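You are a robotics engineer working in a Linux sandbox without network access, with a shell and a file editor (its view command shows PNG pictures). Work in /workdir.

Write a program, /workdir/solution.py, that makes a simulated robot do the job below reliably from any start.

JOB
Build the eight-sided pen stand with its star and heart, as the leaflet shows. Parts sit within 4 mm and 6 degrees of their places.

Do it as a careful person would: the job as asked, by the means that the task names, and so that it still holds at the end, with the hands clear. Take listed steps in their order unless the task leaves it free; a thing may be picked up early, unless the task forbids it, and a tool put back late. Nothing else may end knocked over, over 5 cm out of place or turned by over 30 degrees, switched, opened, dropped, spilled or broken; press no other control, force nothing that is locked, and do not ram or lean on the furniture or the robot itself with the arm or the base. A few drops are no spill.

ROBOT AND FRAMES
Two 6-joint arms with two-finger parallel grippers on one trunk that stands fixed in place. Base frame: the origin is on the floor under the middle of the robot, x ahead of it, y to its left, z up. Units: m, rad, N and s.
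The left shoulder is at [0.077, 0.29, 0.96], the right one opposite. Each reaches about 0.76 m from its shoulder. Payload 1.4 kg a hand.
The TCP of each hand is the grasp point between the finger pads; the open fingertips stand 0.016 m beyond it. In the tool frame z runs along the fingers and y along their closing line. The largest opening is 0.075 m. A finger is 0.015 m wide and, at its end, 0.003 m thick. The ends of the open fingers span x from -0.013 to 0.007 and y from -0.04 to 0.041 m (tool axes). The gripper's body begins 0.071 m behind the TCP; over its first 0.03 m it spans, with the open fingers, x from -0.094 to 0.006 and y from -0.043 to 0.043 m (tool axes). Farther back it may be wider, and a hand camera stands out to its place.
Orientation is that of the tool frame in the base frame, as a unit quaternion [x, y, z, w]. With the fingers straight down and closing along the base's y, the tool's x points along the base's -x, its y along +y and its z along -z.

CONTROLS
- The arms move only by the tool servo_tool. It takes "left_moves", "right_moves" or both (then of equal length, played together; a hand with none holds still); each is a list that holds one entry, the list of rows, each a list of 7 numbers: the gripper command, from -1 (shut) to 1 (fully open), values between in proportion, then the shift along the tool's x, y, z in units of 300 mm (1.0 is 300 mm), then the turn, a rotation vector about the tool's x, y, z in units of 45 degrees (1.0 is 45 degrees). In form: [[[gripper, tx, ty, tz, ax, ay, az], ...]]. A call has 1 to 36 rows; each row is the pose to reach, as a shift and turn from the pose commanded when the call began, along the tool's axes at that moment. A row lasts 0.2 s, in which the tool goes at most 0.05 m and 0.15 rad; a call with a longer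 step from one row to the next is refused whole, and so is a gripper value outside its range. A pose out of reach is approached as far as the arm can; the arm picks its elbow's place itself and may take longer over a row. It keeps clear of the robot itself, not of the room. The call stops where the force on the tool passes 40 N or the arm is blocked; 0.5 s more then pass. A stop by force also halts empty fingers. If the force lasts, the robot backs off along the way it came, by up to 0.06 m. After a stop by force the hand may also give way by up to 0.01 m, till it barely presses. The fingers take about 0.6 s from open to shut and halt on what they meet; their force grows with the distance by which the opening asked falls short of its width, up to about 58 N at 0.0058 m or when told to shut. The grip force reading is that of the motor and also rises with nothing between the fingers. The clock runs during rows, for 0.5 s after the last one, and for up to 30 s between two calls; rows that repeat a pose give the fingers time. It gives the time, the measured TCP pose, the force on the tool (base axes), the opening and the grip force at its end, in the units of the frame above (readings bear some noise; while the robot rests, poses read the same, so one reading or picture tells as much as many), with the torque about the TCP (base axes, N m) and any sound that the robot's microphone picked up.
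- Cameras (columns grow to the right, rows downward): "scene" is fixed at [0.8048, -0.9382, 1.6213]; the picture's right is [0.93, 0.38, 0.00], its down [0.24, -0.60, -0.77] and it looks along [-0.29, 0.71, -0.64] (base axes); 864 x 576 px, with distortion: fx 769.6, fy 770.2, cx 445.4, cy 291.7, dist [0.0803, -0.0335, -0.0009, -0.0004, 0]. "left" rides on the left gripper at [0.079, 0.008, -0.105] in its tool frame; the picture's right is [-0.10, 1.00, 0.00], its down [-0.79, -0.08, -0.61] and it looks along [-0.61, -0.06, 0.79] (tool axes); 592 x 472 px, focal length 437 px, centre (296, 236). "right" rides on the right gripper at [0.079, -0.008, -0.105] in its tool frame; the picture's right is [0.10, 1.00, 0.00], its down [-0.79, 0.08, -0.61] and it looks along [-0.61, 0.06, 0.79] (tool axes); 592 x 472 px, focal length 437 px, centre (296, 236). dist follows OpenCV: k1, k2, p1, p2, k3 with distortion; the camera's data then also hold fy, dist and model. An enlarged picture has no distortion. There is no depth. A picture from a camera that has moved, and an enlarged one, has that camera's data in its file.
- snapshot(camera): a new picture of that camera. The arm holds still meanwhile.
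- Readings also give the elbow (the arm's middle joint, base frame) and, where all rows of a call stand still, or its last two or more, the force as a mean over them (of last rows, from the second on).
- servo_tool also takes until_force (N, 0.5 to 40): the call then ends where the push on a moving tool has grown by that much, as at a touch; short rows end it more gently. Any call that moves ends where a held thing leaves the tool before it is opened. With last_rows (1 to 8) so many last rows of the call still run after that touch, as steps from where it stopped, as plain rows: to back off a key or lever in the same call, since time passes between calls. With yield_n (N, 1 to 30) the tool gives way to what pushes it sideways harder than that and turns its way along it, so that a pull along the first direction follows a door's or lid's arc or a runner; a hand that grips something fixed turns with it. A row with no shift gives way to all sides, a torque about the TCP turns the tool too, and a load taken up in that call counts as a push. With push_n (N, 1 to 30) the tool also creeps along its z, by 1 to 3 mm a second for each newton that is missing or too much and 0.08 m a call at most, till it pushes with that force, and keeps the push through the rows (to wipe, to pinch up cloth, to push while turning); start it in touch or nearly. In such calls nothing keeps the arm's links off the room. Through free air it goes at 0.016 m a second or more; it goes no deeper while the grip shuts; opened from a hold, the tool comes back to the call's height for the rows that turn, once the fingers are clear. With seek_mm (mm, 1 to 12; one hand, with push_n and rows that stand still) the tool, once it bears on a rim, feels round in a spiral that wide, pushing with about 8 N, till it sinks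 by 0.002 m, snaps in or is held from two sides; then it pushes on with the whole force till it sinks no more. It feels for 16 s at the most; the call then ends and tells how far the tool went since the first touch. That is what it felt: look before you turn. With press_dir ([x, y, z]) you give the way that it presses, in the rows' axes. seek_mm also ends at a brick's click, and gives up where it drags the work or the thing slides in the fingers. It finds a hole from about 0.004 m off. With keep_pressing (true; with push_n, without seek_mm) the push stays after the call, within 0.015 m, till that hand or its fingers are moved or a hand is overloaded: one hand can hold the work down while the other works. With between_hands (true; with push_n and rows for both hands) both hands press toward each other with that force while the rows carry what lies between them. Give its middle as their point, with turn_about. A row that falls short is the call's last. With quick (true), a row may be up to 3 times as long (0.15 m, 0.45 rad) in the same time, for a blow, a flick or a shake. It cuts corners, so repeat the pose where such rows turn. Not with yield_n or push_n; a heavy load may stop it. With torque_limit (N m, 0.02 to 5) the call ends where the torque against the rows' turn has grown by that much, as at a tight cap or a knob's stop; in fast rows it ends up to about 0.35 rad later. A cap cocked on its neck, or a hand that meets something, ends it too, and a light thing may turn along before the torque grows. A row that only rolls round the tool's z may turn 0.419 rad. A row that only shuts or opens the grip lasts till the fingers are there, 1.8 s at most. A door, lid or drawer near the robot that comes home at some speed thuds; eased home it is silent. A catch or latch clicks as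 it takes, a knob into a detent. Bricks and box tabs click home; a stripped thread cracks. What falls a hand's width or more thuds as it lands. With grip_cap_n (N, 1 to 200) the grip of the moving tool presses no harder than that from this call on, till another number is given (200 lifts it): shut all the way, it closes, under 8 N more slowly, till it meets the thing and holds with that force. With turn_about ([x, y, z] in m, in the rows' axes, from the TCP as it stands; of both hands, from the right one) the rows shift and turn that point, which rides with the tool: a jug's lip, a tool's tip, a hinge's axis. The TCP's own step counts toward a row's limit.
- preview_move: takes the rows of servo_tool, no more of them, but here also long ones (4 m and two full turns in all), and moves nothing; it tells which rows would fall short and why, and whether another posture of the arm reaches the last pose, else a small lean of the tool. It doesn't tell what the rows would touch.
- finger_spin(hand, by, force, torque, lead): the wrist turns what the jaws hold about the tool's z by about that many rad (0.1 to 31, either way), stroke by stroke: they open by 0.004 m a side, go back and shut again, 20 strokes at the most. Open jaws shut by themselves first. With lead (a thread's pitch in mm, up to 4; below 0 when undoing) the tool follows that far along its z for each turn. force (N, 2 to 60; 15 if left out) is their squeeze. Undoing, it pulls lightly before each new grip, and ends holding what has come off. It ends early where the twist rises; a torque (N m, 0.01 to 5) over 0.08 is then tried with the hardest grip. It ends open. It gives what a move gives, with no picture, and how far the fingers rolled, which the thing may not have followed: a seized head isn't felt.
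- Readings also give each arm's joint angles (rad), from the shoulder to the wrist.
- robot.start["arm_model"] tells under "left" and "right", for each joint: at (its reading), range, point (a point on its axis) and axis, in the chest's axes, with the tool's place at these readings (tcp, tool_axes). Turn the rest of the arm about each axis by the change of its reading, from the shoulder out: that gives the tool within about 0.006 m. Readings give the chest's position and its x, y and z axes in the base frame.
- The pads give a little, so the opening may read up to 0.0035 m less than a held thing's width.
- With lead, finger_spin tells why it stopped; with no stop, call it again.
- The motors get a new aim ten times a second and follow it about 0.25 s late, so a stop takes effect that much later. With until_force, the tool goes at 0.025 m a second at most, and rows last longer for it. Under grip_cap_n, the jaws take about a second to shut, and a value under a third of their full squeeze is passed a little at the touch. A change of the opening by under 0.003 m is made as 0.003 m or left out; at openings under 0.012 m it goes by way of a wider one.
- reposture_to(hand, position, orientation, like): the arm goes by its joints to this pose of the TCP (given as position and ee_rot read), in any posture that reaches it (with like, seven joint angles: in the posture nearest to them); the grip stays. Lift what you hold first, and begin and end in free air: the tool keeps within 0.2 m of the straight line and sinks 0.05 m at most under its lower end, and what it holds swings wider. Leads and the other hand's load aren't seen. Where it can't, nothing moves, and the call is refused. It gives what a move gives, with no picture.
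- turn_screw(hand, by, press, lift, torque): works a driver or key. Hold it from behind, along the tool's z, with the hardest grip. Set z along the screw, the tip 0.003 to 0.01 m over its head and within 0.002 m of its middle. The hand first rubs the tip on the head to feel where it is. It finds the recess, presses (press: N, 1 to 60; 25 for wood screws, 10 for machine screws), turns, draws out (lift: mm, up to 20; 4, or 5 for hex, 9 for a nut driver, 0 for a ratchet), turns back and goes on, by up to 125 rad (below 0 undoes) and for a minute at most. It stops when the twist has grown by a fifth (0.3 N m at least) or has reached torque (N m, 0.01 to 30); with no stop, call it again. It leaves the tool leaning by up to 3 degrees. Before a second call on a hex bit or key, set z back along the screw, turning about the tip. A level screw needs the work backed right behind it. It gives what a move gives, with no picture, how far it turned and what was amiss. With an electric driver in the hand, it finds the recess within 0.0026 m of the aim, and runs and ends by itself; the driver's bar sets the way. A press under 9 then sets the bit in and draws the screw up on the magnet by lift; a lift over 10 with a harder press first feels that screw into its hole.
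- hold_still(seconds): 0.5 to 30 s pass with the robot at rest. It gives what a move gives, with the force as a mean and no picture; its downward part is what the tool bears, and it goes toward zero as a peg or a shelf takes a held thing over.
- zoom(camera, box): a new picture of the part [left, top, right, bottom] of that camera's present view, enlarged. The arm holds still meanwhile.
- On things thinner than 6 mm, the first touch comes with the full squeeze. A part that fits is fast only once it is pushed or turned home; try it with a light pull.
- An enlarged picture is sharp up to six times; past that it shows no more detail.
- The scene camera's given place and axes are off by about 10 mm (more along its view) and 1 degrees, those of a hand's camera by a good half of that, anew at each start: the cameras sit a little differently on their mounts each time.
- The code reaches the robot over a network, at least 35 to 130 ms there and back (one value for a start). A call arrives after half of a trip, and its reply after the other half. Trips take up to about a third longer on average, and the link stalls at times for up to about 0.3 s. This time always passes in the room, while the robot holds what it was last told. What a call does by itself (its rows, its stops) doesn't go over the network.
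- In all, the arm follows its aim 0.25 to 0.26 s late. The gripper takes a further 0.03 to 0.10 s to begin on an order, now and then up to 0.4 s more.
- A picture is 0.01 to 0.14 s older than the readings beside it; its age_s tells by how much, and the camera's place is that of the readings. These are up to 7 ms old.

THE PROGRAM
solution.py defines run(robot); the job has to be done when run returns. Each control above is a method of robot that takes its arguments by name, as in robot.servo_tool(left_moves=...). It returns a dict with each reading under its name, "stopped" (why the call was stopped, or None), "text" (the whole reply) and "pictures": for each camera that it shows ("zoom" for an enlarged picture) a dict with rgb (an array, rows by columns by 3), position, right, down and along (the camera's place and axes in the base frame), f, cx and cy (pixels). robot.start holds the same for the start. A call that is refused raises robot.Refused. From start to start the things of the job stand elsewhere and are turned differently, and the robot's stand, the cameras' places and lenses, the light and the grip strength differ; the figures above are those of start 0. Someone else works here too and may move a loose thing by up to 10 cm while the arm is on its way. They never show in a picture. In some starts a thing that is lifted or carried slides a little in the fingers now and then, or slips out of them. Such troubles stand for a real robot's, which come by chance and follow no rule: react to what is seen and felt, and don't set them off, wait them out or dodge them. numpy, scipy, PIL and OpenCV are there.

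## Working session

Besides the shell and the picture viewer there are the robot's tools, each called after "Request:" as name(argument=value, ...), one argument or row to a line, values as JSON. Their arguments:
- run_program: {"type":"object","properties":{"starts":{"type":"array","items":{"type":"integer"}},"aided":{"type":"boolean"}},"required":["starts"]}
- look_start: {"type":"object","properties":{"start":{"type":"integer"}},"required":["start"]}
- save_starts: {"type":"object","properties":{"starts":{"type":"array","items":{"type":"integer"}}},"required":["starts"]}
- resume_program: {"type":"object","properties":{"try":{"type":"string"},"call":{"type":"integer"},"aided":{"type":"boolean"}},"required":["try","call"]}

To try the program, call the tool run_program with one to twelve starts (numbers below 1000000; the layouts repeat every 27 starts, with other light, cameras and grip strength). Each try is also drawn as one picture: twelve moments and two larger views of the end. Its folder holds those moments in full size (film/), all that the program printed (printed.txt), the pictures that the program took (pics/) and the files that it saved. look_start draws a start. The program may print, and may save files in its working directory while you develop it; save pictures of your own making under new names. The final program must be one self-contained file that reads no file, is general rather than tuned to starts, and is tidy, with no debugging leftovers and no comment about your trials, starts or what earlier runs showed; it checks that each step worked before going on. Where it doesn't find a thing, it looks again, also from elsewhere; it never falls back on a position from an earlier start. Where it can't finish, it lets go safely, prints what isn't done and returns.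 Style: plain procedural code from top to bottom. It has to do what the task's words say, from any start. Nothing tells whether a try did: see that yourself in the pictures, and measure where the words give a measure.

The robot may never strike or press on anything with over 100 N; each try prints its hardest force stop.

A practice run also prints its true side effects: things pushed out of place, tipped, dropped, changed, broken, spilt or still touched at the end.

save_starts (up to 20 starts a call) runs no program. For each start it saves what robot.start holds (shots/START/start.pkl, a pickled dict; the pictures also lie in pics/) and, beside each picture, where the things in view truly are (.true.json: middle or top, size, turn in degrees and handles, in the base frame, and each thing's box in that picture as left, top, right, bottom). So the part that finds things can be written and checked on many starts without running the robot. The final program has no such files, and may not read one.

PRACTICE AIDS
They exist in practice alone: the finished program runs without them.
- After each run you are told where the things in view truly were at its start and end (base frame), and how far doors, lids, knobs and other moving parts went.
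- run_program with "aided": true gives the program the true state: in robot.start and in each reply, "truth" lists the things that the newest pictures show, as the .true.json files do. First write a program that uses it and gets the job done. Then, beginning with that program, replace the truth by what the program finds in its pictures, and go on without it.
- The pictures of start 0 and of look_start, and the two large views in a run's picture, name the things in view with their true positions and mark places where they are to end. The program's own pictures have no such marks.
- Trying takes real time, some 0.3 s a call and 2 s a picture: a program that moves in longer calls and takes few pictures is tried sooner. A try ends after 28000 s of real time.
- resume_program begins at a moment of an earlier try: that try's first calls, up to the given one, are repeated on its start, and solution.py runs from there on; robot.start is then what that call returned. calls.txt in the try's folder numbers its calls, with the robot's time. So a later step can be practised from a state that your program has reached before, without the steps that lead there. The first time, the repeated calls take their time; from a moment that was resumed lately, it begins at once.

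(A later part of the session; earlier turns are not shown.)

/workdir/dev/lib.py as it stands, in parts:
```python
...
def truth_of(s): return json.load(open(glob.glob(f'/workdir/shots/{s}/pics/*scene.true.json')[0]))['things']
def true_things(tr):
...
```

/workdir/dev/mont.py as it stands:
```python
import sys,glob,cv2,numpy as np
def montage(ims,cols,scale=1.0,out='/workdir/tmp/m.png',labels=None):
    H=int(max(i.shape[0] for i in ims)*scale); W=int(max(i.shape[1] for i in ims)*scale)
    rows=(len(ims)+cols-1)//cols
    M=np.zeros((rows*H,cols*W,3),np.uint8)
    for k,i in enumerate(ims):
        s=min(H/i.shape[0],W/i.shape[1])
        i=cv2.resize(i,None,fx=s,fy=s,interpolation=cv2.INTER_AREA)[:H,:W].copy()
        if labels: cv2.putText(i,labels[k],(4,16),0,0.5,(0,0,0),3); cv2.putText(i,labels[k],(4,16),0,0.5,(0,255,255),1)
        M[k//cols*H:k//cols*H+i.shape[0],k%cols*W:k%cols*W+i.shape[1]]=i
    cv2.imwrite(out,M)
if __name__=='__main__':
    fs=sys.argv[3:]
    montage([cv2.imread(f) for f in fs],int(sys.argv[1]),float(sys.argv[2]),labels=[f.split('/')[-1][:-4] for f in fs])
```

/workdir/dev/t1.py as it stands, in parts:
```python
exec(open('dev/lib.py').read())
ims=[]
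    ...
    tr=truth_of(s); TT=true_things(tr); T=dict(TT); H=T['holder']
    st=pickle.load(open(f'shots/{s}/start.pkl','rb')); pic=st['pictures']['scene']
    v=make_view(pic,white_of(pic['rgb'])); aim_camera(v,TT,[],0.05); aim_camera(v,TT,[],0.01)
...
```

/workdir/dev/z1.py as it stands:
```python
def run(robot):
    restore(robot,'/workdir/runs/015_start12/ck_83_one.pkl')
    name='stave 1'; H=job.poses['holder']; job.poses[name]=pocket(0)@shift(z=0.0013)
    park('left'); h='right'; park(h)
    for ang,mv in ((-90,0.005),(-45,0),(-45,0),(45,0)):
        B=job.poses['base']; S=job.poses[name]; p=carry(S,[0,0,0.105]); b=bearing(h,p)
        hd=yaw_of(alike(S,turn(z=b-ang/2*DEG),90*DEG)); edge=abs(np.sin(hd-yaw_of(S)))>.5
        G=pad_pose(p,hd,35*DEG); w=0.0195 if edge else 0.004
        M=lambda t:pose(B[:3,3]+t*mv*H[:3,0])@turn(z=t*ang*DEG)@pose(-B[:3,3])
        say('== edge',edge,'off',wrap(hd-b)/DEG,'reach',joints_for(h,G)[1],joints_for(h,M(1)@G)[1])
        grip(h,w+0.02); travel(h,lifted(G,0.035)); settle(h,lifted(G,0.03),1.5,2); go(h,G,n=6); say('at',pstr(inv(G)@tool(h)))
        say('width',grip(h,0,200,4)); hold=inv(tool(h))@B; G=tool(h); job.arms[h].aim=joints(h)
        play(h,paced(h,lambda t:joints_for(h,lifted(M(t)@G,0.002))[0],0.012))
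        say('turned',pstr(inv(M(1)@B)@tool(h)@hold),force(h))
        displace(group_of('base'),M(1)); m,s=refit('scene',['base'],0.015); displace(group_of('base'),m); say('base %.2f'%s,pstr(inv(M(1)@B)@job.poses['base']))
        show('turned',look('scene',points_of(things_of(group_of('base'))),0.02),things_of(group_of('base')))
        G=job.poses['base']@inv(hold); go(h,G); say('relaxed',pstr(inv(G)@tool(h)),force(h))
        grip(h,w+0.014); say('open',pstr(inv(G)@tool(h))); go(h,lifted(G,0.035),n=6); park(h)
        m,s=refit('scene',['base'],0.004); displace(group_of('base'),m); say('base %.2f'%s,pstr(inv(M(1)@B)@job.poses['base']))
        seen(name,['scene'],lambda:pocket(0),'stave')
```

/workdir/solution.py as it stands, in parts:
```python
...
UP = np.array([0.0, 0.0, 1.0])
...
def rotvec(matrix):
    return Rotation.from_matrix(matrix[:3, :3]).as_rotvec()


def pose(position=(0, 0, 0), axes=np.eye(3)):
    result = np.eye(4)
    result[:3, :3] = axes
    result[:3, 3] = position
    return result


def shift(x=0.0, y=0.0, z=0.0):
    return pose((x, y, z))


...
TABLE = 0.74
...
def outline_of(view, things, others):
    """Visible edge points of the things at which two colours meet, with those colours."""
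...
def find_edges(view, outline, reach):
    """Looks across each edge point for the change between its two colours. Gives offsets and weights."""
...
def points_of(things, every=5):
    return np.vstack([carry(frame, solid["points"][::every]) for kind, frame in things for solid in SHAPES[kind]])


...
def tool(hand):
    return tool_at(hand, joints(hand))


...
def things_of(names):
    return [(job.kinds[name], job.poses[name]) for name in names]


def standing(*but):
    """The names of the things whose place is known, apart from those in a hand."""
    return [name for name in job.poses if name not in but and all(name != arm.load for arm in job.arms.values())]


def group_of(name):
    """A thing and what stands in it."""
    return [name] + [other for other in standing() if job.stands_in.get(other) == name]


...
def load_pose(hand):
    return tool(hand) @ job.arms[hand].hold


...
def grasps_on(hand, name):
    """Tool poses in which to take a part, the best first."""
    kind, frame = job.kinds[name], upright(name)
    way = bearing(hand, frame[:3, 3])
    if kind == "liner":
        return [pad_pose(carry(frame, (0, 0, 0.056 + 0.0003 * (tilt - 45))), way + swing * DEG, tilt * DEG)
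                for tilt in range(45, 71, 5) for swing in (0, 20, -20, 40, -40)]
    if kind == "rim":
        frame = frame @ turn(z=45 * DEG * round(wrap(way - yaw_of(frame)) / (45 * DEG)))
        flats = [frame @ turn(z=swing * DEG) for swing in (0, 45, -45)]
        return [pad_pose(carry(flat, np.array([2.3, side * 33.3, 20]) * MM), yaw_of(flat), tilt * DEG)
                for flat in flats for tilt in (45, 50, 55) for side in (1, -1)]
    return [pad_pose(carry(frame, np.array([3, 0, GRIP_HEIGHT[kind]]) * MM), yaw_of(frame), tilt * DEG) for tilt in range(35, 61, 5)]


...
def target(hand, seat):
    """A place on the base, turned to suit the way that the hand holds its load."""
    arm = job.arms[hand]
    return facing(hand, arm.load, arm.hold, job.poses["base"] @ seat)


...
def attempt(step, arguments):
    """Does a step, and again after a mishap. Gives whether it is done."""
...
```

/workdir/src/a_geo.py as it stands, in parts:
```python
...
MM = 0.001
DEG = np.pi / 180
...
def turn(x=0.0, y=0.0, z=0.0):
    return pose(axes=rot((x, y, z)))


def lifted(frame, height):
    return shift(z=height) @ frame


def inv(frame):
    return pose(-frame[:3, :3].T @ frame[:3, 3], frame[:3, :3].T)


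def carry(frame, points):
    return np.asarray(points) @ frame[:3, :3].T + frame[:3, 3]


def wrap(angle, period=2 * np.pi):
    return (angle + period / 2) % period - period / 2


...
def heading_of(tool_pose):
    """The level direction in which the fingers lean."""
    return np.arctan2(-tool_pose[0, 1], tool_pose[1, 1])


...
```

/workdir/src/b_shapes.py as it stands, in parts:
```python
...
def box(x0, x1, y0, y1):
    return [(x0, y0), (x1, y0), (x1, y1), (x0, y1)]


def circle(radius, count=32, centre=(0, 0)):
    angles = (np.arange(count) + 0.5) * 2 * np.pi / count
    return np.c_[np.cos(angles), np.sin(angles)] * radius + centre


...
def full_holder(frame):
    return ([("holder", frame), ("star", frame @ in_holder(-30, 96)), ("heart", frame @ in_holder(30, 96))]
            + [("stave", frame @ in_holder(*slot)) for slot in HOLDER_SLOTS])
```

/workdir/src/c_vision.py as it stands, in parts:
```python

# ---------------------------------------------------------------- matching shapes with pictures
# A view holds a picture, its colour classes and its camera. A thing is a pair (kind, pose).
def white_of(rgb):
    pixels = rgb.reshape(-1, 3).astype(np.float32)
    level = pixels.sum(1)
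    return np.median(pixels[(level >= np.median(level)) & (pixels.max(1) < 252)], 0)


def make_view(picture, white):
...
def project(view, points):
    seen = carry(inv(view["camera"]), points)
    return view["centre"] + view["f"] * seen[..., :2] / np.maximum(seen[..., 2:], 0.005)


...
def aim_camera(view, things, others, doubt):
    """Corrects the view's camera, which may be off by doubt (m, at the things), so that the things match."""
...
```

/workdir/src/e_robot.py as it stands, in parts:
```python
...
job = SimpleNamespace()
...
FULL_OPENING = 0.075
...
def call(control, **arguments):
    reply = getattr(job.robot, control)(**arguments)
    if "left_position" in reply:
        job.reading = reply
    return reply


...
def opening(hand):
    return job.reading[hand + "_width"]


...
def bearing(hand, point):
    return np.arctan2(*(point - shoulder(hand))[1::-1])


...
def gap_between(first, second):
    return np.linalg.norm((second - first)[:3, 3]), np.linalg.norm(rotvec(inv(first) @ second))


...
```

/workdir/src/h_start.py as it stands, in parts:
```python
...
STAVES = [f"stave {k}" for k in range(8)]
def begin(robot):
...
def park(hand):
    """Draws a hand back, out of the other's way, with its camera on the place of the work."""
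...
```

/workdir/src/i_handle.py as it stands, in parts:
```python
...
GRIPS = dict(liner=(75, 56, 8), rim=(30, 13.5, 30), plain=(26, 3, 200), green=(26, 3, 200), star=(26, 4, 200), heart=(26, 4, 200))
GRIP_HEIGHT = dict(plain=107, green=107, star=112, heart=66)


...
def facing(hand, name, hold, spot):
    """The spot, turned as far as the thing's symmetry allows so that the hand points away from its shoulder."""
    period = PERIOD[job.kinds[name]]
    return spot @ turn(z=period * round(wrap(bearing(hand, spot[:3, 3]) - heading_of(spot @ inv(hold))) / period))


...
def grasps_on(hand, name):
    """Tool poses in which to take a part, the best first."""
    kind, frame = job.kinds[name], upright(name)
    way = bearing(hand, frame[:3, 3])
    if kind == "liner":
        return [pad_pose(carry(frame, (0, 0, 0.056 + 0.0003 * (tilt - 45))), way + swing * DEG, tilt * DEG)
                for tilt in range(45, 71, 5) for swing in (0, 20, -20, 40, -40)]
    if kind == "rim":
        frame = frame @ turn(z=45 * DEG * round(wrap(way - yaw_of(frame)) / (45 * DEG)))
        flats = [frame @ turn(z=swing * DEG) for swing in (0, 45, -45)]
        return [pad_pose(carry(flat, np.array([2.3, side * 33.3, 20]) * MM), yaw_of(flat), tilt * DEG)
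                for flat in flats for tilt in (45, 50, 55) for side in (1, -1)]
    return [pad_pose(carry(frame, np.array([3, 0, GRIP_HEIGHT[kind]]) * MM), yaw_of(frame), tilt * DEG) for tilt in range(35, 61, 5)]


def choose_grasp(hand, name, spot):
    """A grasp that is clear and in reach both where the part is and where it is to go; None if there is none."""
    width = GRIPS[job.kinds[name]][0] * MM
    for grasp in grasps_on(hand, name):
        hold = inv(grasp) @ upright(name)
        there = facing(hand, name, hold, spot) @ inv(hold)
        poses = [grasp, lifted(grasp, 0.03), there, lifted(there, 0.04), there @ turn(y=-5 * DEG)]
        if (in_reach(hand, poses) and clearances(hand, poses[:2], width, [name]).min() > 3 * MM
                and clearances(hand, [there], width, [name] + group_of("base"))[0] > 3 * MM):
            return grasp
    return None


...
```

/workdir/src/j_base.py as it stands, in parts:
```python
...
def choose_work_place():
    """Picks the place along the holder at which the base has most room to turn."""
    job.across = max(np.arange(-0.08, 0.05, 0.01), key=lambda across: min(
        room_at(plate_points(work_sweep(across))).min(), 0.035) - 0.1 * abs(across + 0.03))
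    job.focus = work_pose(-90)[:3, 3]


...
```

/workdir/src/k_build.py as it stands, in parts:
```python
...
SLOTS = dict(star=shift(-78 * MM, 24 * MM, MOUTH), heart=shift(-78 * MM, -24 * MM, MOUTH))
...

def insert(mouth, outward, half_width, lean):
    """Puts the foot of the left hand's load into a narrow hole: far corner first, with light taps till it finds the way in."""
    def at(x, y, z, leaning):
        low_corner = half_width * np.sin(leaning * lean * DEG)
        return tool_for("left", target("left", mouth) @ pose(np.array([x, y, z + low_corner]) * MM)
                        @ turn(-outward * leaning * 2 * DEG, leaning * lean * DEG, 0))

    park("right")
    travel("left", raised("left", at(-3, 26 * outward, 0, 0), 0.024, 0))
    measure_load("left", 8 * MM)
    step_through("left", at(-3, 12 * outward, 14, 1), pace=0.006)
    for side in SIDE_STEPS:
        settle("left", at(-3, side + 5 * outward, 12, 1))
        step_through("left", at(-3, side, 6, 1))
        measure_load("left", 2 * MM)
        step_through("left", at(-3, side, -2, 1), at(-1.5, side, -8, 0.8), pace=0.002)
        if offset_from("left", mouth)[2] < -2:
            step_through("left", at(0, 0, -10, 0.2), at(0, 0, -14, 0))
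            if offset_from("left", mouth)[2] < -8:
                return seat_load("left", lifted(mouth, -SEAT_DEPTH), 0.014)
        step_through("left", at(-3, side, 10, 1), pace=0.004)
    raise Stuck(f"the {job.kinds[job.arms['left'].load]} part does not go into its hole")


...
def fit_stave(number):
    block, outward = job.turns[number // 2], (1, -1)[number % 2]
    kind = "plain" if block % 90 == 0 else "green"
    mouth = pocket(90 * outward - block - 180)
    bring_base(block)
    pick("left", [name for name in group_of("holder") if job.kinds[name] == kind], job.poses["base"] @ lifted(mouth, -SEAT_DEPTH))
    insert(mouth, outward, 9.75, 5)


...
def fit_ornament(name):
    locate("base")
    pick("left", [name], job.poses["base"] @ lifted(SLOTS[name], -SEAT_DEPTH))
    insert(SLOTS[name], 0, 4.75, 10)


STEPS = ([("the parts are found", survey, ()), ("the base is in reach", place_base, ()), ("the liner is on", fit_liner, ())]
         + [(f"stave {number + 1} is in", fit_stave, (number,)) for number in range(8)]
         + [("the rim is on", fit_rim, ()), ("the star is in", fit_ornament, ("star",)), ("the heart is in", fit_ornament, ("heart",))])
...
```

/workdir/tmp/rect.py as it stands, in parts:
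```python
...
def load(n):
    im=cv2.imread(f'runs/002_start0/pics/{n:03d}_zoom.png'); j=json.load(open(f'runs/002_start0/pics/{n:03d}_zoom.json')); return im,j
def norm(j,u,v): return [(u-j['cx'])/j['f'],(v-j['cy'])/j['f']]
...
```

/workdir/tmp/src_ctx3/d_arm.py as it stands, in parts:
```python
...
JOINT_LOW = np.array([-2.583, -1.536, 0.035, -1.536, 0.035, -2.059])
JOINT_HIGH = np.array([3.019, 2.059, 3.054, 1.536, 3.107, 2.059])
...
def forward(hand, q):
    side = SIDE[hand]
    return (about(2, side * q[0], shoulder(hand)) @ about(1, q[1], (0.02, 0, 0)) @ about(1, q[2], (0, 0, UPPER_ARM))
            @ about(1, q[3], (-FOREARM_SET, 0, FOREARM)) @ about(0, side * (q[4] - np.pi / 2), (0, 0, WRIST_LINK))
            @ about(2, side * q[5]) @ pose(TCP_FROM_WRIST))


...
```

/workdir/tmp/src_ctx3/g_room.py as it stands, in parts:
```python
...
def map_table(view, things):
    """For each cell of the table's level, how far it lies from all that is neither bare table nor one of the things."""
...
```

```bash
cd /workdir && cat > dev/dry.py <<'EOF'
# dry run of the planning on saved layouts, with ideal arms and no vision
exec(open('dev/lib.py').read())
class Fake:
    class Refused(Exception): pass
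NOTE=[]; CNT=[0,0]
def setq(hand,q):
    T=forward(hand,q); job.reading[hand+'_position']=T[:3,3]; job.reading[hand+'_ee_rot']=Rotation.from_matrix(T[:3,:3]).as_quat()
def send(hand,commands,**o):
    a=job.arms[hand]; CNT[0]+=1+len(commands)//37; CNT[1]+=len(commands)
    prev=a.sent
    for q in commands:
        f,t=gap_between(forward(hand,prev),forward(hand,q))
        if f>.05 or t>.15: NOTE.append('LONG %.3f %.2f'%(f,t))
        if q[2]<0.27 or (q<JOINT_LOW).any() or (q>JOINT_HIGH).any(): NOTE.append('LIMIT')
        prev=q
    a.sent=commands[-1]; setq(hand,a.sent)
LAG=LAG*0
def grip(hand,width,force=200,rows=4):
    CNT[0]+=1
    job.reading[hand+'_width']=width if width else W[0]; job.arms[hand].grip=2*width/FULL_OPENING-1; return opening(hand)
W=[0]; _pinch=pinch
def pinch(hand,name,grasp,width,force):
    W[0]=width; NOTE.append('%s:%d/%d'%(name.replace('stave ','s')[:4],round(np.arccos(-grasp[2,2])/DEG),round(wrap(heading_of(grasp)-bearing(hand,grasp[:3,3]))/DEG))+('e' if width==0.019 else '')); _pinch(hand,name,grasp,width,force)
def refit(*a,**k): return True
def measure_load(*a): pass
_sa=set_aside
def set_aside(name,path): NOTE.append('ASIDE'); _sa(name,path)
_sb=slide_base
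PATHS=[]
def slide_base(c,path): PATHS.append(path); _sb(c,path)
ims=[]
for s in map(int,sys.argv[1:]) if sys.argv[1:] else range(20):
    t0=time.time(); NOTE.clear(); PATHS.clear(); CNT[:]=[0,0]
    tr=truth_of(s); TT=true_things(tr); T=dict(TT); H=T['holder']
    st=pickle.load(open(f'shots/{s}/start.pkl','rb')); pic=st['pictures']['scene']
    r=Fake(); r.start=st; begin(r)
    v=make_view(pic,white_of(pic['rgb'])); aim_camera(v,TT,[],0.05); aim_camera(v,TT,[],0.01); job.room=map_table(v,TT)
    names=['holder','star','heart']+STAVES
    for n,(k,F) in zip(names,full_holder(H)):
        job.poses[n]=F; job.kinds[n]=k if k!='stave' else min((t for t in TT if t[0] in('plain','green')),key=lambda t:np.linalg.norm(t[1][:3,3]-F[:3,3]))[0]
    job.stands_in={n:'holder' for n in names[1:]}
    for n in('liner','base','rim'): job.kinds[n]=n; job.poses[n]=T[n]
    choose_work_place(); park('right'); park('left'); rimpos=None
    try:
        for aim,step,args in STEPS[1:]:
            if step is fit_rim: rimpos=job.poses['rim']
            if step is fit_liner: linpos=job.poses['liner']
            step(*args); NOTE.append('|')
    except Stuck as e: NOTE.append('STUCK '+str(e))
    print(s,'y%.0f'%(job.across*1000),' '.join(NOTE).replace(' | ','|'),CNT,'%.0fs'%(time.time()-t0),flush=True)
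    X,Y=np.meshgrid(np.arange(-120,640,2),np.arange(260,-300,-2)); P=carry(H,np.stack([X,Y,0*X],-1)*MM)
    U=project(v,P).astype(np.float32); im=cv2.remap(pic['rgb'][...,::-1],U[...,0],U[...,1],cv2.INTER_LINEAR).copy()
    px=lambda p:((carry(inv(H),p)[...,:2]/MM-(-120,260))/(2,-2)).astype(np.int32)
    for i,path in enumerate(PATHS):
        for F in path[::3]+path[-1:]: cv2.polylines(im,[px(carry(F,np.c_[box(-104,52,-52,52),[0]*4]*MM))],True,[(255,0,0),(0,150,0),(0,0,255),(0,0,0)][i%4],1)
    if rimpos is not None: cv2.circle(im,tuple(px(rimpos[:3,3])),21,(200,0,200),2); cv2.circle(im,tuple(px(linpos[:3,3])),14,(0,200,255),2)
    ims.append(im)
montage(ims,5,1,labels=sys.argv[1:] or [str(i) for i in range(20)])
EOF
timeout 570 python3 dev/dry.py 0 1 2 3 4
```

```text
0 y40 base:35/61|line:45/0|s1:35/-11 LIMIT LIMIT LIMIT LIMIT LIMIT LIMIT LIMIT LIMIT LIMIT LIMIT LIMIT LIMIT LIMIT LIMIT LIMIT LIMIT LIMIT LIMIT LIMIT LIMIT LIMIT LIMIT|s2:35/-16 LIMIT LIMIT LIMIT LIMIT LIMIT LIMIT LIMIT LIMIT LIMIT LIMIT LIMIT LIMIT LIMIT LIMIT LIMIT LIMIT LIMIT LIMIT LIMIT LIMIT LIMIT LIMIT|s1:35/22e s4:35/-6 LIMIT LIMIT LIMIT LIMIT LIMIT LIMIT LIMIT LIMIT LIMIT LIMIT LIMIT LIMIT LIMIT LIMIT LIMIT LIMIT LIMIT LIMIT LIMIT LIMIT LIMIT LIMIT|s7:35/-24 LIMIT LIMIT LIMIT LIMIT LIMIT LIMIT LIMIT LIMIT LIMIT LIMIT LIMIT LIMIT LIMIT LIMIT LIMIT LIMIT LIMIT LIMIT LIMIT LIMIT LIMIT LIMIT|s2:35/-71e s0:35/-5 LIMIT LIMIT LIMIT LIMIT LIMIT LIMIT LIMIT LIMIT LIMIT LIMIT LIMIT LIMIT LIMIT LIMIT LIMIT LIMIT LIMIT LIMIT LIMIT LIMIT LIMIT LIMIT|s3:35/-22 LIMIT LIMIT LIMIT LIMIT LIMIT LIMIT LIMIT LIMIT LIMIT LIMIT LIMIT LIMIT LIMIT LIMIT LIMIT LIMIT LIMIT LIMIT LIMIT LIMIT LIMIT LIMIT|s1:35/70 s5:35/-12 LIMIT LIMIT LIMIT LIMIT LIMIT LIMIT LIMIT LIMIT LIMIT LIMIT LIMIT LIMIT LIMIT LIMIT LIMIT LIMIT LIMIT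 LIMIT LIMIT LIMIT LIMIT LIMIT LIMIT LIMIT LIMIT LIMIT LIMIT LIMIT LIMIT LIMIT LIMIT LIMIT LIMIT LIMIT LIMIT LIMIT LIMIT LIMIT LIMIT LIMIT LIMIT LIMIT LIMIT LIMIT LIMIT LIMIT LIMIT LIMIT LIMIT LIMIT LIMIT LIMIT LIMIT LIMIT LIMIT LIMIT LIMIT LIMIT LIMIT LIMIT LIMIT LIMIT LIMIT LIMIT LIMIT LIMIT LIMIT|s6:35/-19 LIMIT LIMIT LIMIT LIMIT LIMIT LIMIT LIMIT LIMIT LIMIT LIMIT LIMIT LIMIT LIMIT LIMIT LIMIT LIMIT LIMIT LIMIT LIMIT LIMIT LIMIT LIMIT LIMIT LIMIT LIMIT LIMIT LIMIT LIMIT LIMIT LIMIT LIMIT LIMIT LIMIT LIMIT LIMIT LIMIT LIMIT LIMIT LIMIT LIMIT LIMIT LIMIT LIMIT LIMIT LIMIT LIMIT LIMIT LIMIT LIMIT LIMIT LIMIT LIMIT LIMIT LIMIT LIMIT LIMIT LIMIT LIMIT LIMIT LIMIT LIMIT LIMIT LIMIT LIMIT LIMIT LIMIT LIMIT|rim:45/-24|star:35/-30|hear:35/-27 LIMIT LIMIT LIMIT LIMIT LIMIT LIMIT LIMIT LIMIT LIMIT LIMIT LIMIT LIMIT LIMIT LIMIT LIMIT LIMIT LIMIT LIMIT LIMIT LIMIT LIMIT LIMIT LIMIT LIMIT LIMIT LIMIT LIMIT LIMIT LIMIT LIMIT LIMIT LIMIT LIMIT LIMIT LIMIT LIMIT LIMIT LIMIT LIMIT LIMIT LIMIT LIMIT LIMIT LIMIT LIMIT LIMIT LIMIT LIMIT LIMIT LIMIT LIMIT LIMIT LIMIT LIMIT LIMIT LIMIT LIMIT LIMIT LIMIT LIMIT LIMIT LIMIT LIMIT LIMIT LIMIT LIMIT LIMIT LIMIT LIMIT LIMIT LIMIT | [221, 2212] 7s
1 y10 ASIDE line:45/0 base:35/0|line:45/0|s1:35/-6|s2:35/-12|s1:45/22e s4:35/1|s7:35/-20|s2:35/-71e s0:35/0|s3:35/-17|s2:35/68 s5:35/-6|s6:35/-13|rim:45/10|star:35/-26|hear:35/-23 | [228, 2219] 7s
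2 y-30 base:35/0|line:45/0|s1:35/2|s2:35/-4|s1:45/22e s4:35/9|s7:35/-12|s2:35/-71e s0:35/8|s3:35/-10|s2:35/67 s5:35/2|s6:35/-5|rim:45/-6|star:35/-19|hear:35/-17 | [217, 2097] 6s
3 y-0 base:35/0|line:45/0|s1:35/-6|s2:35/-12|s2:35/-67 s4:35/0|s7:35/-20|s7:35/24e s0:35/0|s3:35/-18|s7:35/67 s5:35/-7|s6:35/-14|rim:45/5|star:35/-27|hear:35/-24 | [217, 2091] 5s
4 y-30 base:45/45|line:70/0|s1:35/-16|s2:35/-22 LIMIT LIMIT LIMIT LIMIT LIMIT LIMIT LIMIT LIMIT LIMIT LIMIT LIMIT LIMIT LIMIT LIMIT LIMIT LIMIT LIMIT LIMIT LIMIT LIMIT LIMIT LIMIT LIMIT LIMIT LIMIT LIMIT LIMIT LIMIT LIMIT LIMIT LIMIT LIMIT LIMIT LIMIT LIMIT LIMIT LIMIT LIMIT LIMIT LIMIT LIMIT LIMIT LIMIT LIMIT LIMIT LIMIT LIMIT|s2:45/35e s4:35/-12|s7:35/-29 LIMIT LIMIT LIMIT LIMIT LIMIT LIMIT LIMIT LIMIT LIMIT LIMIT LIMIT LIMIT LIMIT LIMIT LIMIT LIMIT LIMIT LIMIT LIMIT LIMIT LIMIT LIMIT|s2:45/-61e s0:35/-11|s3:35/-26|s7:45/-14 s1:45/30 s5:35/-18 LIMIT LIMIT LIMIT LIMIT LIMIT LIMIT LIMIT LIMIT LIMIT LIMIT LIMIT LIMIT LIMIT LIMIT LIMIT LIMIT LIMIT LIMIT LIMIT LIMIT LIMIT LIMIT LIMIT LIMIT LIMIT LIMIT LIMIT LIMIT LIMIT LIMIT LIMIT LIMIT LIMIT LIMIT LIMIT LIMIT LIMIT LIMIT LIMIT LIMIT LIMIT LIMIT LIMIT LIMIT LIMIT LIMIT LIMIT LIMIT LIMIT LIMIT LIMIT LIMIT LIMIT LIMIT LIMIT LIMIT LIMIT LIMIT LIMIT LIMIT LIMIT LIMIT|s6:35/-24 LIMIT LIMIT LIMIT LIMIT LIMIT LIMIT LIMIT LIMIT LIMIT LIMIT LIMIT LIMIT LIMIT LIMIT LIMIT LIMIT LIMIT LIMIT LIMIT LIMIT LIMIT LIMIT LIMIT LIMIT LIMIT LIMIT LIMIT LIMIT LIMIT LIMIT LIMIT LIMIT LIMIT LIMIT LIMIT LIMIT LIMIT LIMIT LIMIT LIMIT LIMIT LIMIT LIMIT LIMIT LIMIT LIMIT LIMIT LIMIT LIMIT LIMIT LIMIT LIMIT LIMIT LIMIT LIMIT LIMIT LIMIT LIMIT LIMIT LIMIT LIMIT LIMIT|rim:45/-16|star:35/-35|hear:35/-31 LIMIT LIMIT LIMIT LIMIT LIMIT LIMIT LIMIT LIMIT LIMIT LIMIT LIMIT LIMIT LIMIT LIMIT LIMIT LIMIT LIMIT LIMIT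 LIMIT LIMIT LIMIT LIMIT LIMIT LIMIT LIMIT LIMIT LIMIT LIMIT LIMIT LIMIT LIMIT LIMIT LIMIT LIMIT LIMIT LIMIT LIMIT LIMIT LIMIT LIMIT LIMIT LIMIT LIMIT LIMIT LIMIT LIMIT LIMIT LIMIT LIMIT LIMIT LIMIT LIMIT LIMIT LIMIT LIMIT LIMIT LIMIT LIMIT LIMIT LIMIT LIMIT LIMIT LIMIT LIMIT LIMIT LIMIT LIMIT | [232, 2295] 6s
```

```bash
cd /workdir && python3 - <<'EOF'
s=open('dev/dry.py').read()
s=s.replace("NOTE.append('LIMIT')","""
            import traceback; m='LIMIT(%s %s)'%([f.name for f in traceback.extract_stack()][-4:-2],np.flatnonzero((q<JOINT_LOW)|(q>JOINT_HIGH)))
            if m not in NOTE: NOTE.append(m)""")
open('dev/dry.py','w').write(s)
EOF
timeout 570 python3 dev/dry.py 0 4
```

```text
0 y40 base:35/61|line:45/0|s1:35/-11 LIMIT(['insert', 'step_through'] []) LIMIT(['fit_stave', 'insert'] [])|s2:35/-16|s1:35/22e s4:35/-6|s7:35/-24|s2:35/-71e s0:35/-5|s3:35/-22|s1:35/70 s5:35/-12|s6:35/-19|rim:45/-24|star:35/-30|hear:35/-27 LIMIT(['fit_ornament', 'insert'] []) | [221, 2212] 6s
4 y-30 base:45/45|line:70/0|s1:35/-16|s2:35/-22 LIMIT(['insert', 'step_through'] []) LIMIT(['fit_stave', 'insert'] [])|s2:45/35e s4:35/-12|s7:35/-29|s2:45/-61e s0:35/-11|s3:35/-26|s7:45/-14 s1:45/30 s5:35/-18|s6:35/-24|rim:45/-16|star:35/-35|hear:35/-31 LIMIT(['fit_ornament', 'insert'] []) | [232, 2295] 6s
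```

```bash
cd /workdir && cat > dev/ed.py <<'EOF'
def sub(f,a,b,n=1):
    f='/workdir/'+f if '/' in f else __import__('glob').glob('/workdir/src/%s*.py'%f)[0]
    s=open(f).read(); assert a in s,(f,a); open(f,'w').write(s.replace(a,b) if n==0 else s.replace(a,b,n))
def cut(f,a,b,new):
    f='/workdir/'+f if '/' in f else __import__('glob').glob('/workdir/src/%s*.py'%f)[0]
    s=open(f).read(); i=s.index(a); j=s.index(b,i+1) if b else len(s); open(f,'w').write(s[:i]+new+s[j:])
EOF
python3 - <<'EOF'
exec(open('/workdir/dev/ed.py').read())
sub('i_','''GRIP_HEIGHT = dict(plain=107, green=107, star=112, heart=66)
''','''# For each part that goes into a hole: how high it is gripped, half its foot's width (mm), and its lean on entering (degrees).
STICKS = dict(plain=(107, 9.75, 5), green=(107, 9.75, 5), star=(112, 4.75, 10), heart=(66, 4.75, 10))
''')
sub('i_','GRIP_HEIGHT[kind]','STICKS[kind][0]')
sub('i_','''    width = GRIPS[job.kinds[name]][0] * MM
''','''    kind = job.kinds[name]
    width, lean = GRIPS[kind][0] * MM, STICKS[kind][2] * DEG if kind in STICKS else 0
''')
sub('i_','''        there = facing(hand, name, hold, spot) @ inv(hold)
        poses = [grasp, lifted(grasp, 0.03), there, lifted(there, 0.04), there @ turn(y=-5 * DEG)]
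''','''        place = facing(hand, name, hold, spot)
        there = place @ inv(hold)
        poses = [grasp, lifted(grasp, 0.03), there, lifted(place, 0.035) @ turn(y=lean) @ inv(hold)]
''')
sub('k_','def insert(mouth, outward, half_width, lean):','def insert(mouth, outward):')
sub('k_','''    def at(x, y, z, leaning):
''','''    _, half_width, lean = STICKS[job.kinds[job.arms["left"].load]]

    def at(x, y, z, leaning):
''')
sub('k_','insert(mouth, outward, 9.75, 5)','insert(mouth, outward)')
sub('k_','insert(SLOTS[name], 0, 4.75, 10)','insert(SLOTS[name], 0)')
EOF
timeout 570 python3 dev/dry.py
```

```text
0 y40 base:35/61|line:45/0|s1:40/-11|s2:40/-16|s1:35/22e s4:40/-6|s7:40/-24|s2:35/-71e s0:40/-5|s3:40/-22|s1:35/70 s5:45/-12|s6:45/-19|rim:45/-24|star:40/-30|hear:50/-27 | [217, 2109] 6s
1 y10 ASIDE line:45/0 base:35/0|line:45/0|s1:35/-6|s2:35/-12|s1:45/22e s4:35/1|s7:35/-20|s2:35/-71e s0:35/0|s3:35/-17|s2:35/68 s5:40/-6|s6:40/-13|rim:45/10|star:35/-26|hear:40/-23 | [228, 2226] 5s
2 y-30 base:35/0|line:45/0|s1:35/2|s2:35/-4|s1:45/22e s4:35/9|s7:35/-12|s2:35/-71e s0:35/8|s3:35/-10|s2:35/67 s5:35/2|s6:35/-5|rim:45/-6|star:35/-19|hear:35/-17 | [217, 2097] 5s
3 y-0 base:35/0|line:45/0|s1:35/-6|s2:35/-12|s2:35/-67 s4:35/0|s7:35/-20|s7:35/24e s0:35/0|s3:35/-18|s7:35/67 s5:35/-7|s6:35/-14|rim:45/5|star:35/-27|hear:35/-24 | [217, 2091] 5s
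4 y-30 base:45/45|line:70/0|s1:40/-16|s2:40/-22|s2:45/35e s4:40/-12|s7:40/-29|s2:45/-61e s0:40/-11|s3:40/-26|s7:45/-14 s1:45/30 s5:45/-18|s6:45/-24|rim:45/-16|star:40/-35|hear:45/-31 | [229, 2235] 5s
5 y-20 ASIDE rim:55/14 base:40/0|line:45/0|s1:45/-5|s2:45/-10|s2:35/-62 s4:45/1|s7:45/-16|s7:35/29e s0:45/1|s3:45/-15|s7:35/71 s5:50/-5|s6:50/-11|rim:50/-9|star:50/-22|hear:60/-20 | [230, 2240] 6s
6 y-30 ASIDE line:50/0 base:35/0|line:50/0|s1:45/-9|s2:45/-14|s1:35/25e s4:45/-4|s7:45/-22|s2:35/-68e s0:45/-4|s3:45/-19|s2:35/71 s5:50/-10|s6:50/-16|rim:50/-4|star:45/-27|hear:55/-24 | [229, 2215] 5s
7 y-30 base:35/46|line:60/0|s1:35/-6|s2:35/-12|s1:45/20e s4:35/1|s7:35/-20|s2:35/-73e s0:35/1|s3:35/-18|s2:35/66 s5:35/-7|s6:35/-14|rim:45/-11|star:35/-27|hear:35/-24 | [217, 2113] 4s
8 y20 base:35/0|line:50/0|s1:40/1|s2:40/-5|s2:35/-65 s4:40/7|s7:40/-11|s7:35/26e s0:40/6|s3:40/-10|s7:35/69 s5:45/1|s6:45/-5|rim:45/-20|star:40/-18|hear:50/-16 | [217, 2085] 6s
9 y-30 ASIDE line:45/0 base:50/0|line:45/0|s1:40/-7|s2:40/-13|s2:45/-59 s4:40/-2|s7:40/-20|s7:35/32e s0:40/-2|s3:40/-18|s2:45/-12 s4:45/36 s5:45/-8|s6:45/-14|rim:55/-13|star:45/-26|hear:55/-23 | [240, 2319] 6s
10 y-30 base:35/0|line:45/0|s1:35/-16|s2:35/-22|s2:45/28e s4:35/-12|s7:35/-30|s2:45/-63e s0:35/-10|s3:35/-27|s7:45/-16 s1:35/24 s5:35/-18|s6:35/-24|rim:45/-1|star:35/-36|hear:35/-32 | [229, 2203] 6s
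11 y-20 ASIDE line:45/0 base:35/-15|line:45/0|s1:50/0|s2:50/-6|s2:35/-61 s4:50/5|s7:50/-12|s7:35/30e s0:50/5|s3:50/-11|s7:35/72 s5:55/-1|s6:55/-6|rim:45/16|star:55/-18|STUCK the left hand cannot reach the heart part [214, 2032] 6s
12 y10 ASIDE line:45/0 base:40/61 base:35/0|line:45/0|s1:40/3|s2:40/-3|s1:35/23e s4:40/10|s7:40/-9|s2:35/-70e s0:40/9|s3:40/-8|s1:45/71 s5:45/3|s6:45/-3|rim:45/-19|star:40/-16|hear:50/-14 | [237, 2288] 7s
13 y-10 ASIDE line:45/0 base:35/61|line:45/0|s1:35/3|s2:35/-3|s1:35/21e s4:35/10|s7:35/-10|s2:35/-72e s0:35/8|s3:35/-9|s1:35/69 s5:45/3|s6:45/-3|rim:45/-25|star:40/-17|hear:45/-14 | [228, 2208] 6s
14 y-30 base:35/30|line:45/0|s1:40/1|s2:40/-5|s2:35/-63 s4:40/7|s7:40/-11|s7:35/28e s0:40/6|s3:40/-10|s7:35/71 s5:45/1|s6:45/-5|rim:45/-8|star:45/-18|hear:55/-16 | [217, 2091] 6s
15 y-30 ASIDE rim:45/-1 base:50/-15|line:45/0|s1:40/-5|s2:40/-11|s2:35/-62 s4:40/0|s7:40/-18|s7:35/29e s0:40/0|s3:40/-16|s7:35/72 s5:45/-6|s6:45/-12|rim:45/-1|star:45/-24|hear:55/-21 | [230, 2234] 7s
16 y20 ASIDE line:45/0 base:35/0|line:45/0|s1:35/3|s2:35/-3|s1:35/-69 s4:35/9|s7:35/-10|s7:35/24e s0:35/8|s3:35/-9|s4:35/70 s5:45/3|s6:45/-4|rim:45/7|star:40/-17|hear:45/-15 | [228, 2211] 6s
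17 y-10 ASIDE line:45/0 base:35/0|line:45/0|s1:35/0|s2:35/-6|s2:35/-67 s4:35/8|s7:35/-13|s7:35/24e s0:35/7|s3:35/-12|s7:35/66 s5:35/1|s6:35/-6|rim:45/17|star:35/-20|hear:35/-18 | [228, 2197] 6s
18 y-30 base:40/0|line:55/0|s1:45/2|s2:45/-3|s2:35/-62 s4:45/8|s7:45/-10|s7:35/29e s0:45/7|s3:45/-9|s7:35/72 s5:50/2|s6:50/-4|rim:45/12|star:50/-16|hear:60/-14 | [218, 2101] 5s
19 y-10 base:35/0|line:45/0|s1:35/1|s2:35/-5|s1:35/-70 s4:35/8|s7:35/-12|s7:35/23e s0:35/7|s3:35/-11|s4:35/69 s5:40/1|s6:40/-5|rim:45/17|star:35/-19|hear:45/-16 | [217, 2070] 6s
```

View /workdir/tmp/m.png

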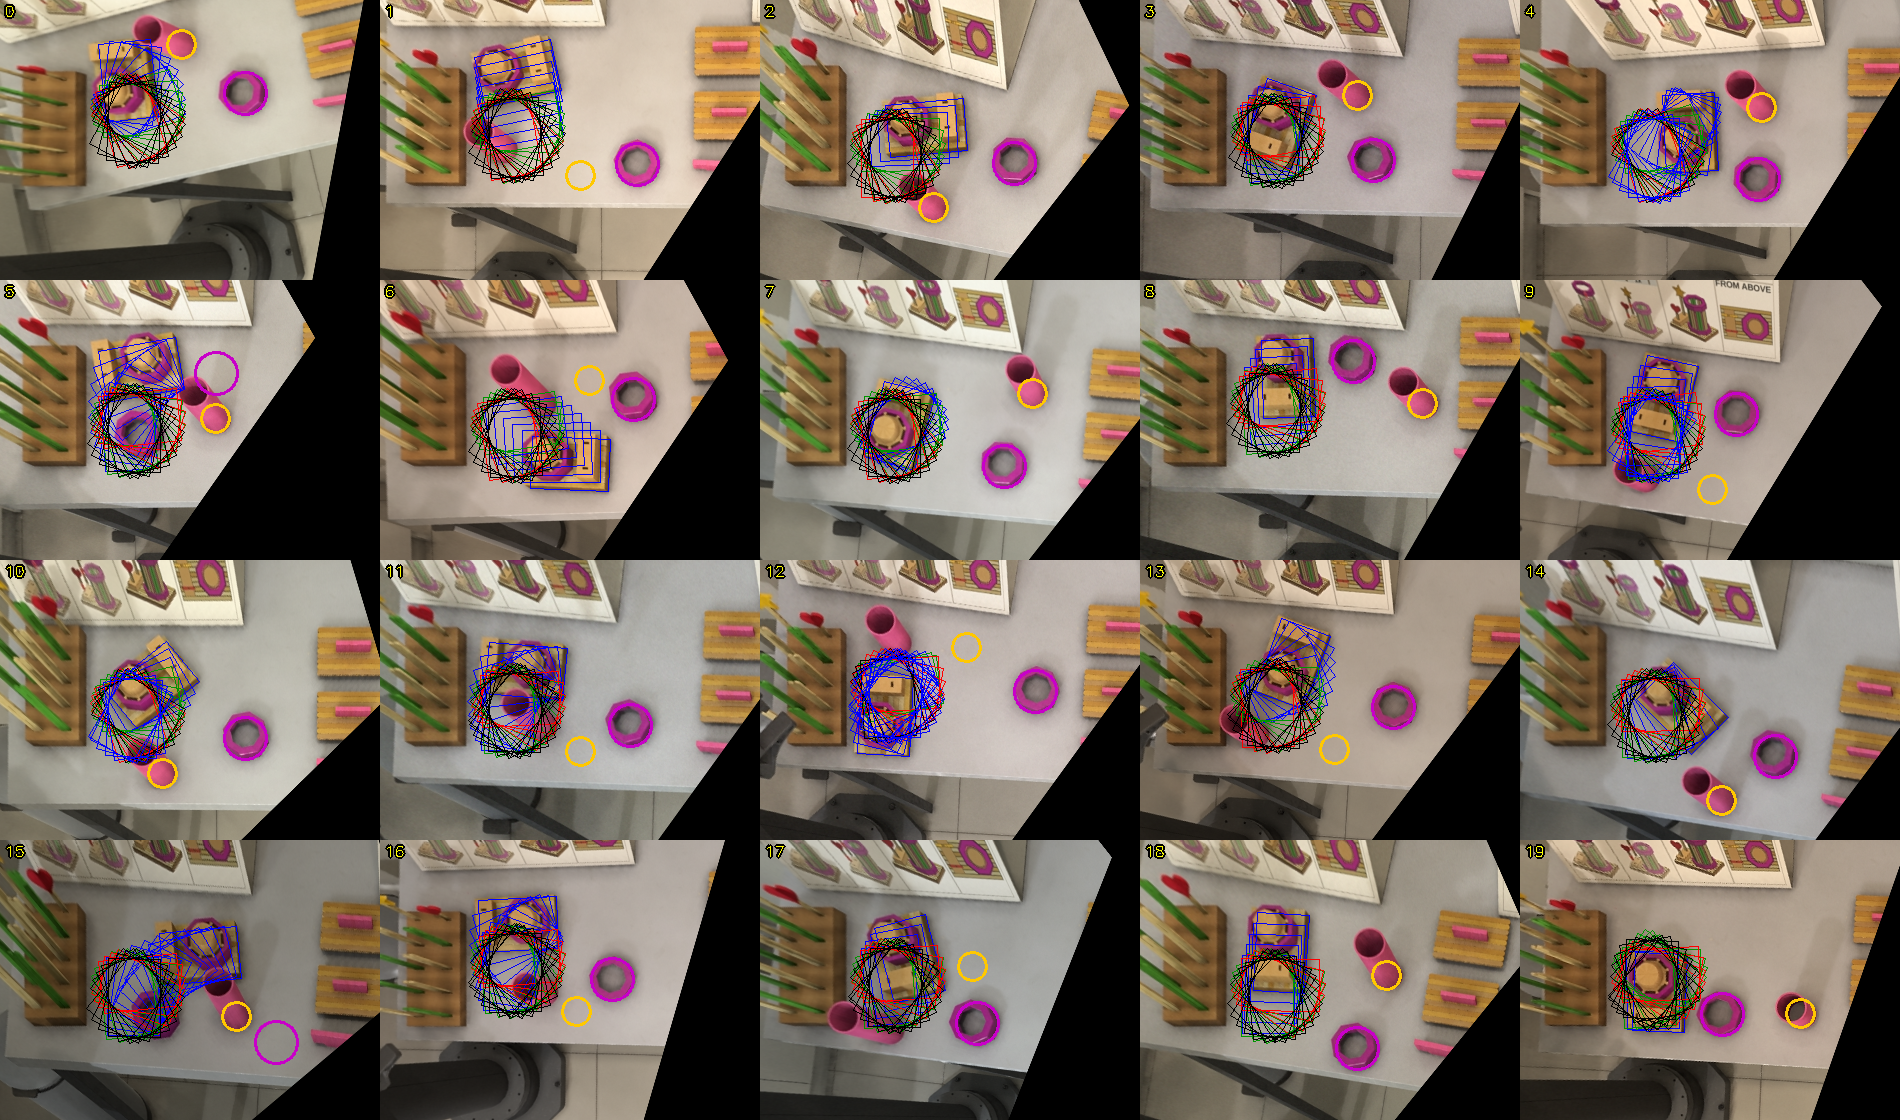

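```bash
cd /workdir && python3 - <<'EOF'
exec(open('/workdir/dev/ed.py').read())
sub('i_','for tilt in range(35, 61, 5)]','for tilt in range(35, 71, 5)]')
EOF
cat > dev/harness.py <<'EOF'


# ======== dev harness
import pickle, time, sys, traceback
np.set_printoptions(precision=1,suppress=True,linewidth=200)
DEV=SimpleNamespace(calls=0,n=0,t0=time.time(),truth=[],views=[],out=open('log.txt','w'),pics=True)
def say(*a):
    print('#%d'%DEV.calls,*a,file=DEV.out,flush=True)
def shout(*a): say(*a); print('#%d'%DEV.calls,*a)
_call=call
def call(control,**a):
    r=_call(control,**a); DEV.calls+=1; DEV.last=r
    if r.get('truth'):
        t=r['truth']; t=t.get('things',t) if isinstance(t,dict) else t
        DEV.truth=t
    if r.get('stopped'): shout('STOP',r['stopped'][:150])
    elif 'out of reach' in r.get('text',''): shout('OUT OF REACH')
    for line in r.get('text','').split('\n'):
        if 'sound' in line or 'hear' in line.split(':')[0]: say('SOUND',line[:150])
    return r
def pstr(F): return '(%.1f %.1f %.1f | %.1f %.1f %.1f)'%(*(F[:3,3]*1000),*(rotvec(F)/DEG))
def overlay(view,things,others=[],reach=2):
    im=np.clip(view['rgb'][...,::-1]*170,0,255).astype(np.uint8)
    if not things: return im
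    o=outline_of(view,things,others)
    if len(o[0])==0: return im
    f,w=find_edges(view,o,reach)
    for u,ww in zip(project(view,o[0]),w):
        cv2.circle(im,tuple((u*16).astype(int)),14,(0,255,0) if ww>0.1 else (255,0,0),-1,cv2.LINE_AA,4)
    return im
def show(tag,view,things=[],others=[]):
    DEV.n+=1; cv2.imwrite('v%04d_%d_%s.jpg'%(DEV.calls,DEV.n,tag),overlay(view,things,others))
def checkpoint(tag):
    d={k:v for k,v in vars(job).items() if k not in('robot','reading')}
    pickle.dump(d,open('ck_%d_%s.pkl'%(DEV.calls,tag),'wb'))
def restore(robot,path):
    vars(job).update(pickle.load(open(path,'rb'))); job.robot=robot; job.reading=robot.start
    DEV.calls=int(path.split('ck_')[-1].split('_')[0])
    if 'left_position' not in job.reading: call('hold_still',seconds=0.5)
def force(hand): return np.array(job.reading[hand+'_ft_force'])
def around(name,before=None,after=None):
    f=globals()[name]
    def g(*a,**k):
        b=before(*a,**k) if before else None
        try: r=f(*a,**k)
        except Stuck:
            if after: after('STUCK',b,*a,**k)
            raise
        if after: after(r,b,*a,**k)
        return r
    globals()[name]=g
_look=look
def look(*a,**k):
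    v=_look(*a,**k); DEV.views=DEV.views[-3:]+[v]; return v
_fit=fit
def fit(*a,**k):
    r=_fit(*a,**k); DEV.shares=getattr(DEV,'shares',[])[-3:]+[r[1]]; return r
def _ml(r,b,hand,doubt):
    a=job.arms[hand]; T=tool(hand)
    say('  measure',r or '',np.array(DEV.shares[-3:])*100,'change',pstr(inv(T@b[0])@load_pose(hand)),'base',pstr(inv(b[1])@job.poses['base'])[:10], 'at',pstr(inv(target(hand,DEV.seat))@load_pose(hand)))
    if DEV.pics or r:
        for v in DEV.views[-2:]: show('m',v,[(job.kinds[a.load],load_pose(hand))]+things_of(['base']),things_of(standing('base')))
around('measure_load',lambda hand,doubt:(job.arms[hand].hold.copy(),job.poses['base'].copy()),_ml)
def _rf(r,b,camera,name,*a):
    say('  refit',camera,name,r,'%.2f'%DEV.shares[-1],pstr(inv(b)@job.poses[name]))
    if not r or DEV.shares[-1]<0.6: show('refit',DEV.views[-1],things_of(group_of(name)),things_of(standing(*group_of(name))))
around('refit',lambda camera,name,*a:job.poses[name].copy(),_rf)
around('find',None,lambda r,b,name,*a:say('  find',name,r))
around('pinch',None,lambda r,b,hand,name,grasp,w,f:say('  pinch',name,r or '','tilt %.0f off %.0f'%(np.arccos(-grasp[2,2])/DEG,wrap(heading_of(grasp)-bearing(hand,grasp[:3,3]))/DEG),'width',opening(hand),pstr(inv(grasp)@tool(hand))))
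around('insert',lambda m,o:setattr(DEV,'seat',m))
around('lower_onto',lambda m,o:setattr(DEV,'seat',m))
around('offset_from',None,lambda r,b,hand,seat:say('    offset',r,'F',force(hand)))
around('set_aside',lambda n,p:say('ASIDE',n))
around('slide_base',lambda c,p:say('SLIDE',c[0],len(p)),lambda r,b,c,p:say('  slid',pstr(inv(p[-1])@job.poses['base'])))
around('sight',None,lambda r,b,*a:say('  sight',r,'%.2f'%DEV.shares[-1]))
around('regroup',lambda:say('REGROUP'))
def tell_truth():
    T=DEV.truth
    base=[t for t in T if t['name']=='pen stand base']
    if not base: return
    B=pose(base[0]['centre'])@turn(z=base[0]['yaw']*DEG)@shift(0.026,0,-base[0]['size'][2]/2)
    out=[]
    for t in T:
        p=carry(inv(B),t['centre'])*1000
        if t is not base[0] and np.hypot(*p[:2])<90: out.append('%s r%.0f a%.0f z%.0f t%d'%(t['name'].split()[0][:2]+t['name'].split()[-1][:2],np.hypot(*p[:2]),np.arctan2(p[1],p[0])/DEG,(t['foot_top_z'][0]-TABLE)*1000,t['tilt']))
    say('TRUTH',', '.join(out))
def run(robot):
    first=0
    if FROM: restore(robot,FROM); first=int(FROM.split('_')[-1][1:-4])
    else: begin(robot)
    for number in range(first,min(UPTO,len(STEPS))):
        aim,step,arguments=STEPS[number]
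        checkpoint('s%d'%number); say('=====',number,aim,'%.0fs'%(time.time()-DEV.t0))
        if not attempt(step,arguments): shout('GAVE UP',aim); break
        if DEV.truth: tell_truth()
    else: checkpoint('s%d'%(number+1))
    attempt(regroup,()); look('scene',points_of(things_of(group_of('base'))),0.03) if 'base' in job.poses else 0; tell_truth()
    shout('end %.0fs'%(time.time()-DEV.t0))
EOF
cat > dev/build.py <<'EOF'
# build.py [dev [FROM_CHECKPOINT|-] [UPTO] [extra files]]
import sys,glob
parts=[open(f).read() for f in sorted(glob.glob('/workdir/src/[a-y]_*.py'))]
a=sys.argv[1:]
if a:
    src=None
    if len(a)>1 and a[1]!='-':
        run,step=a[1].split(':'); src=glob.glob('/workdir/runs/%s_*/ck_*_s%s.pkl'%(run,step))[0]; print(src)
    parts+=['\nFROM=%r\nUPTO=%s\n'%(src,a[2] if len(a)>2 else 99),open('/workdir/dev/harness.py').read()]+[open(f).read() for f in a[3:]]
open('/workdir/solution.py','w').write(''.join(parts))
compile(''.join(parts),'solution.py','exec')
EOF
python3 dev/build.py dev
```

```text
(no output)
```

Request:
run_program(
  starts=[3],
  aided=true,
)

```text
start 3: the program ran to its end; ended at 463 s after 221 calls; force stops 0; side effects: ps stave6 is still touched; picture: runs/018_start3/film.png
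truly, at the start (base frame, m): pen stand base middle [0.534, -0.014, 0.76], turned 27.0 degrees; card liner middle [0.685, -0.081, 0.776], turned 29.0 degrees; eight-sided rim middle [0.618, -0.198, 0.749], turned 109.0 degrees; card star middle [0.459, 0.18, 0.814], turned -44.0 degrees; card heart middle [0.501, 0.137, 0.784], turned -44.0 degrees; plain stave middle [0.33, 0.042, 0.803], turned -44.0 degrees; green stave middle [0.362, 0.075, 0.803], turned -44.0 degrees; plain stave middle [0.401, 0.038, 0.803], turned -44.0 degrees; green stave middle [0.369, 0.005, 0.803], turned -44.0 degrees; plain stave middle [0.432, 0.071, 0.803], turned -44.0 degrees; green stave middle [0.394, 0.109, 0.803], turned -44.0 degrees; plain stave middle [0.426, 0.142, 0.803], turned -44.0 degrees; green stave middle [0.464, 0.104, 0.803], turned -44.0 degrees; stave holder middle [0.411, 0.088, 0.75], turned -44.0 degrees; pen stand leaflet middle [0.739, 0.132, 0.873], turned -49.0 degrees
truly, at the end (base frame, m): pen stand base middle [0.531, -0.021, 0.76], turned 145.0 degrees; card liner middle [0.51, -0.006, 0.806], turned 131.0 degrees; eight-sided rim middle [0.618, -0.198, 0.749], turned 109.0 degrees; card star middle [0.459, 0.181, 0.814], turned -44.0 degrees; card heart middle [0.5, 0.138, 0.784], turned -44.0 degrees; plain stave middle [0.527, 0.019, 0.811], turned -34.0 degrees; green stave middle [0.361, 0.076, 0.803], turned -44.0 degrees; plain stave middle [0.482, 0.013, 0.811], turned 55.0 degrees; green stave middle [0.368, 0.005, 0.803], turned -44.0 degrees; plain stave middle [0.535, -0.024, 0.811], turned 55.0 degrees; green stave middle [0.393, 0.109, 0.803], turned -44.0 degrees; plain stave middle [0.268, 0.221, 0.952], turned -44.0 degrees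; green stave middle [0.464, 0.105, 0.803], turned -44.0 degrees; stave holder middle [0.411, 0.088, 0.75], turned -44.0 degrees
Trouble: the base is not where it was
Trouble: the base is not to be seen
Trouble: the base is not to be seen
Trouble: the base is not to be seen
#218 GAVE UP stave 4 is in
#221 end 373s
```

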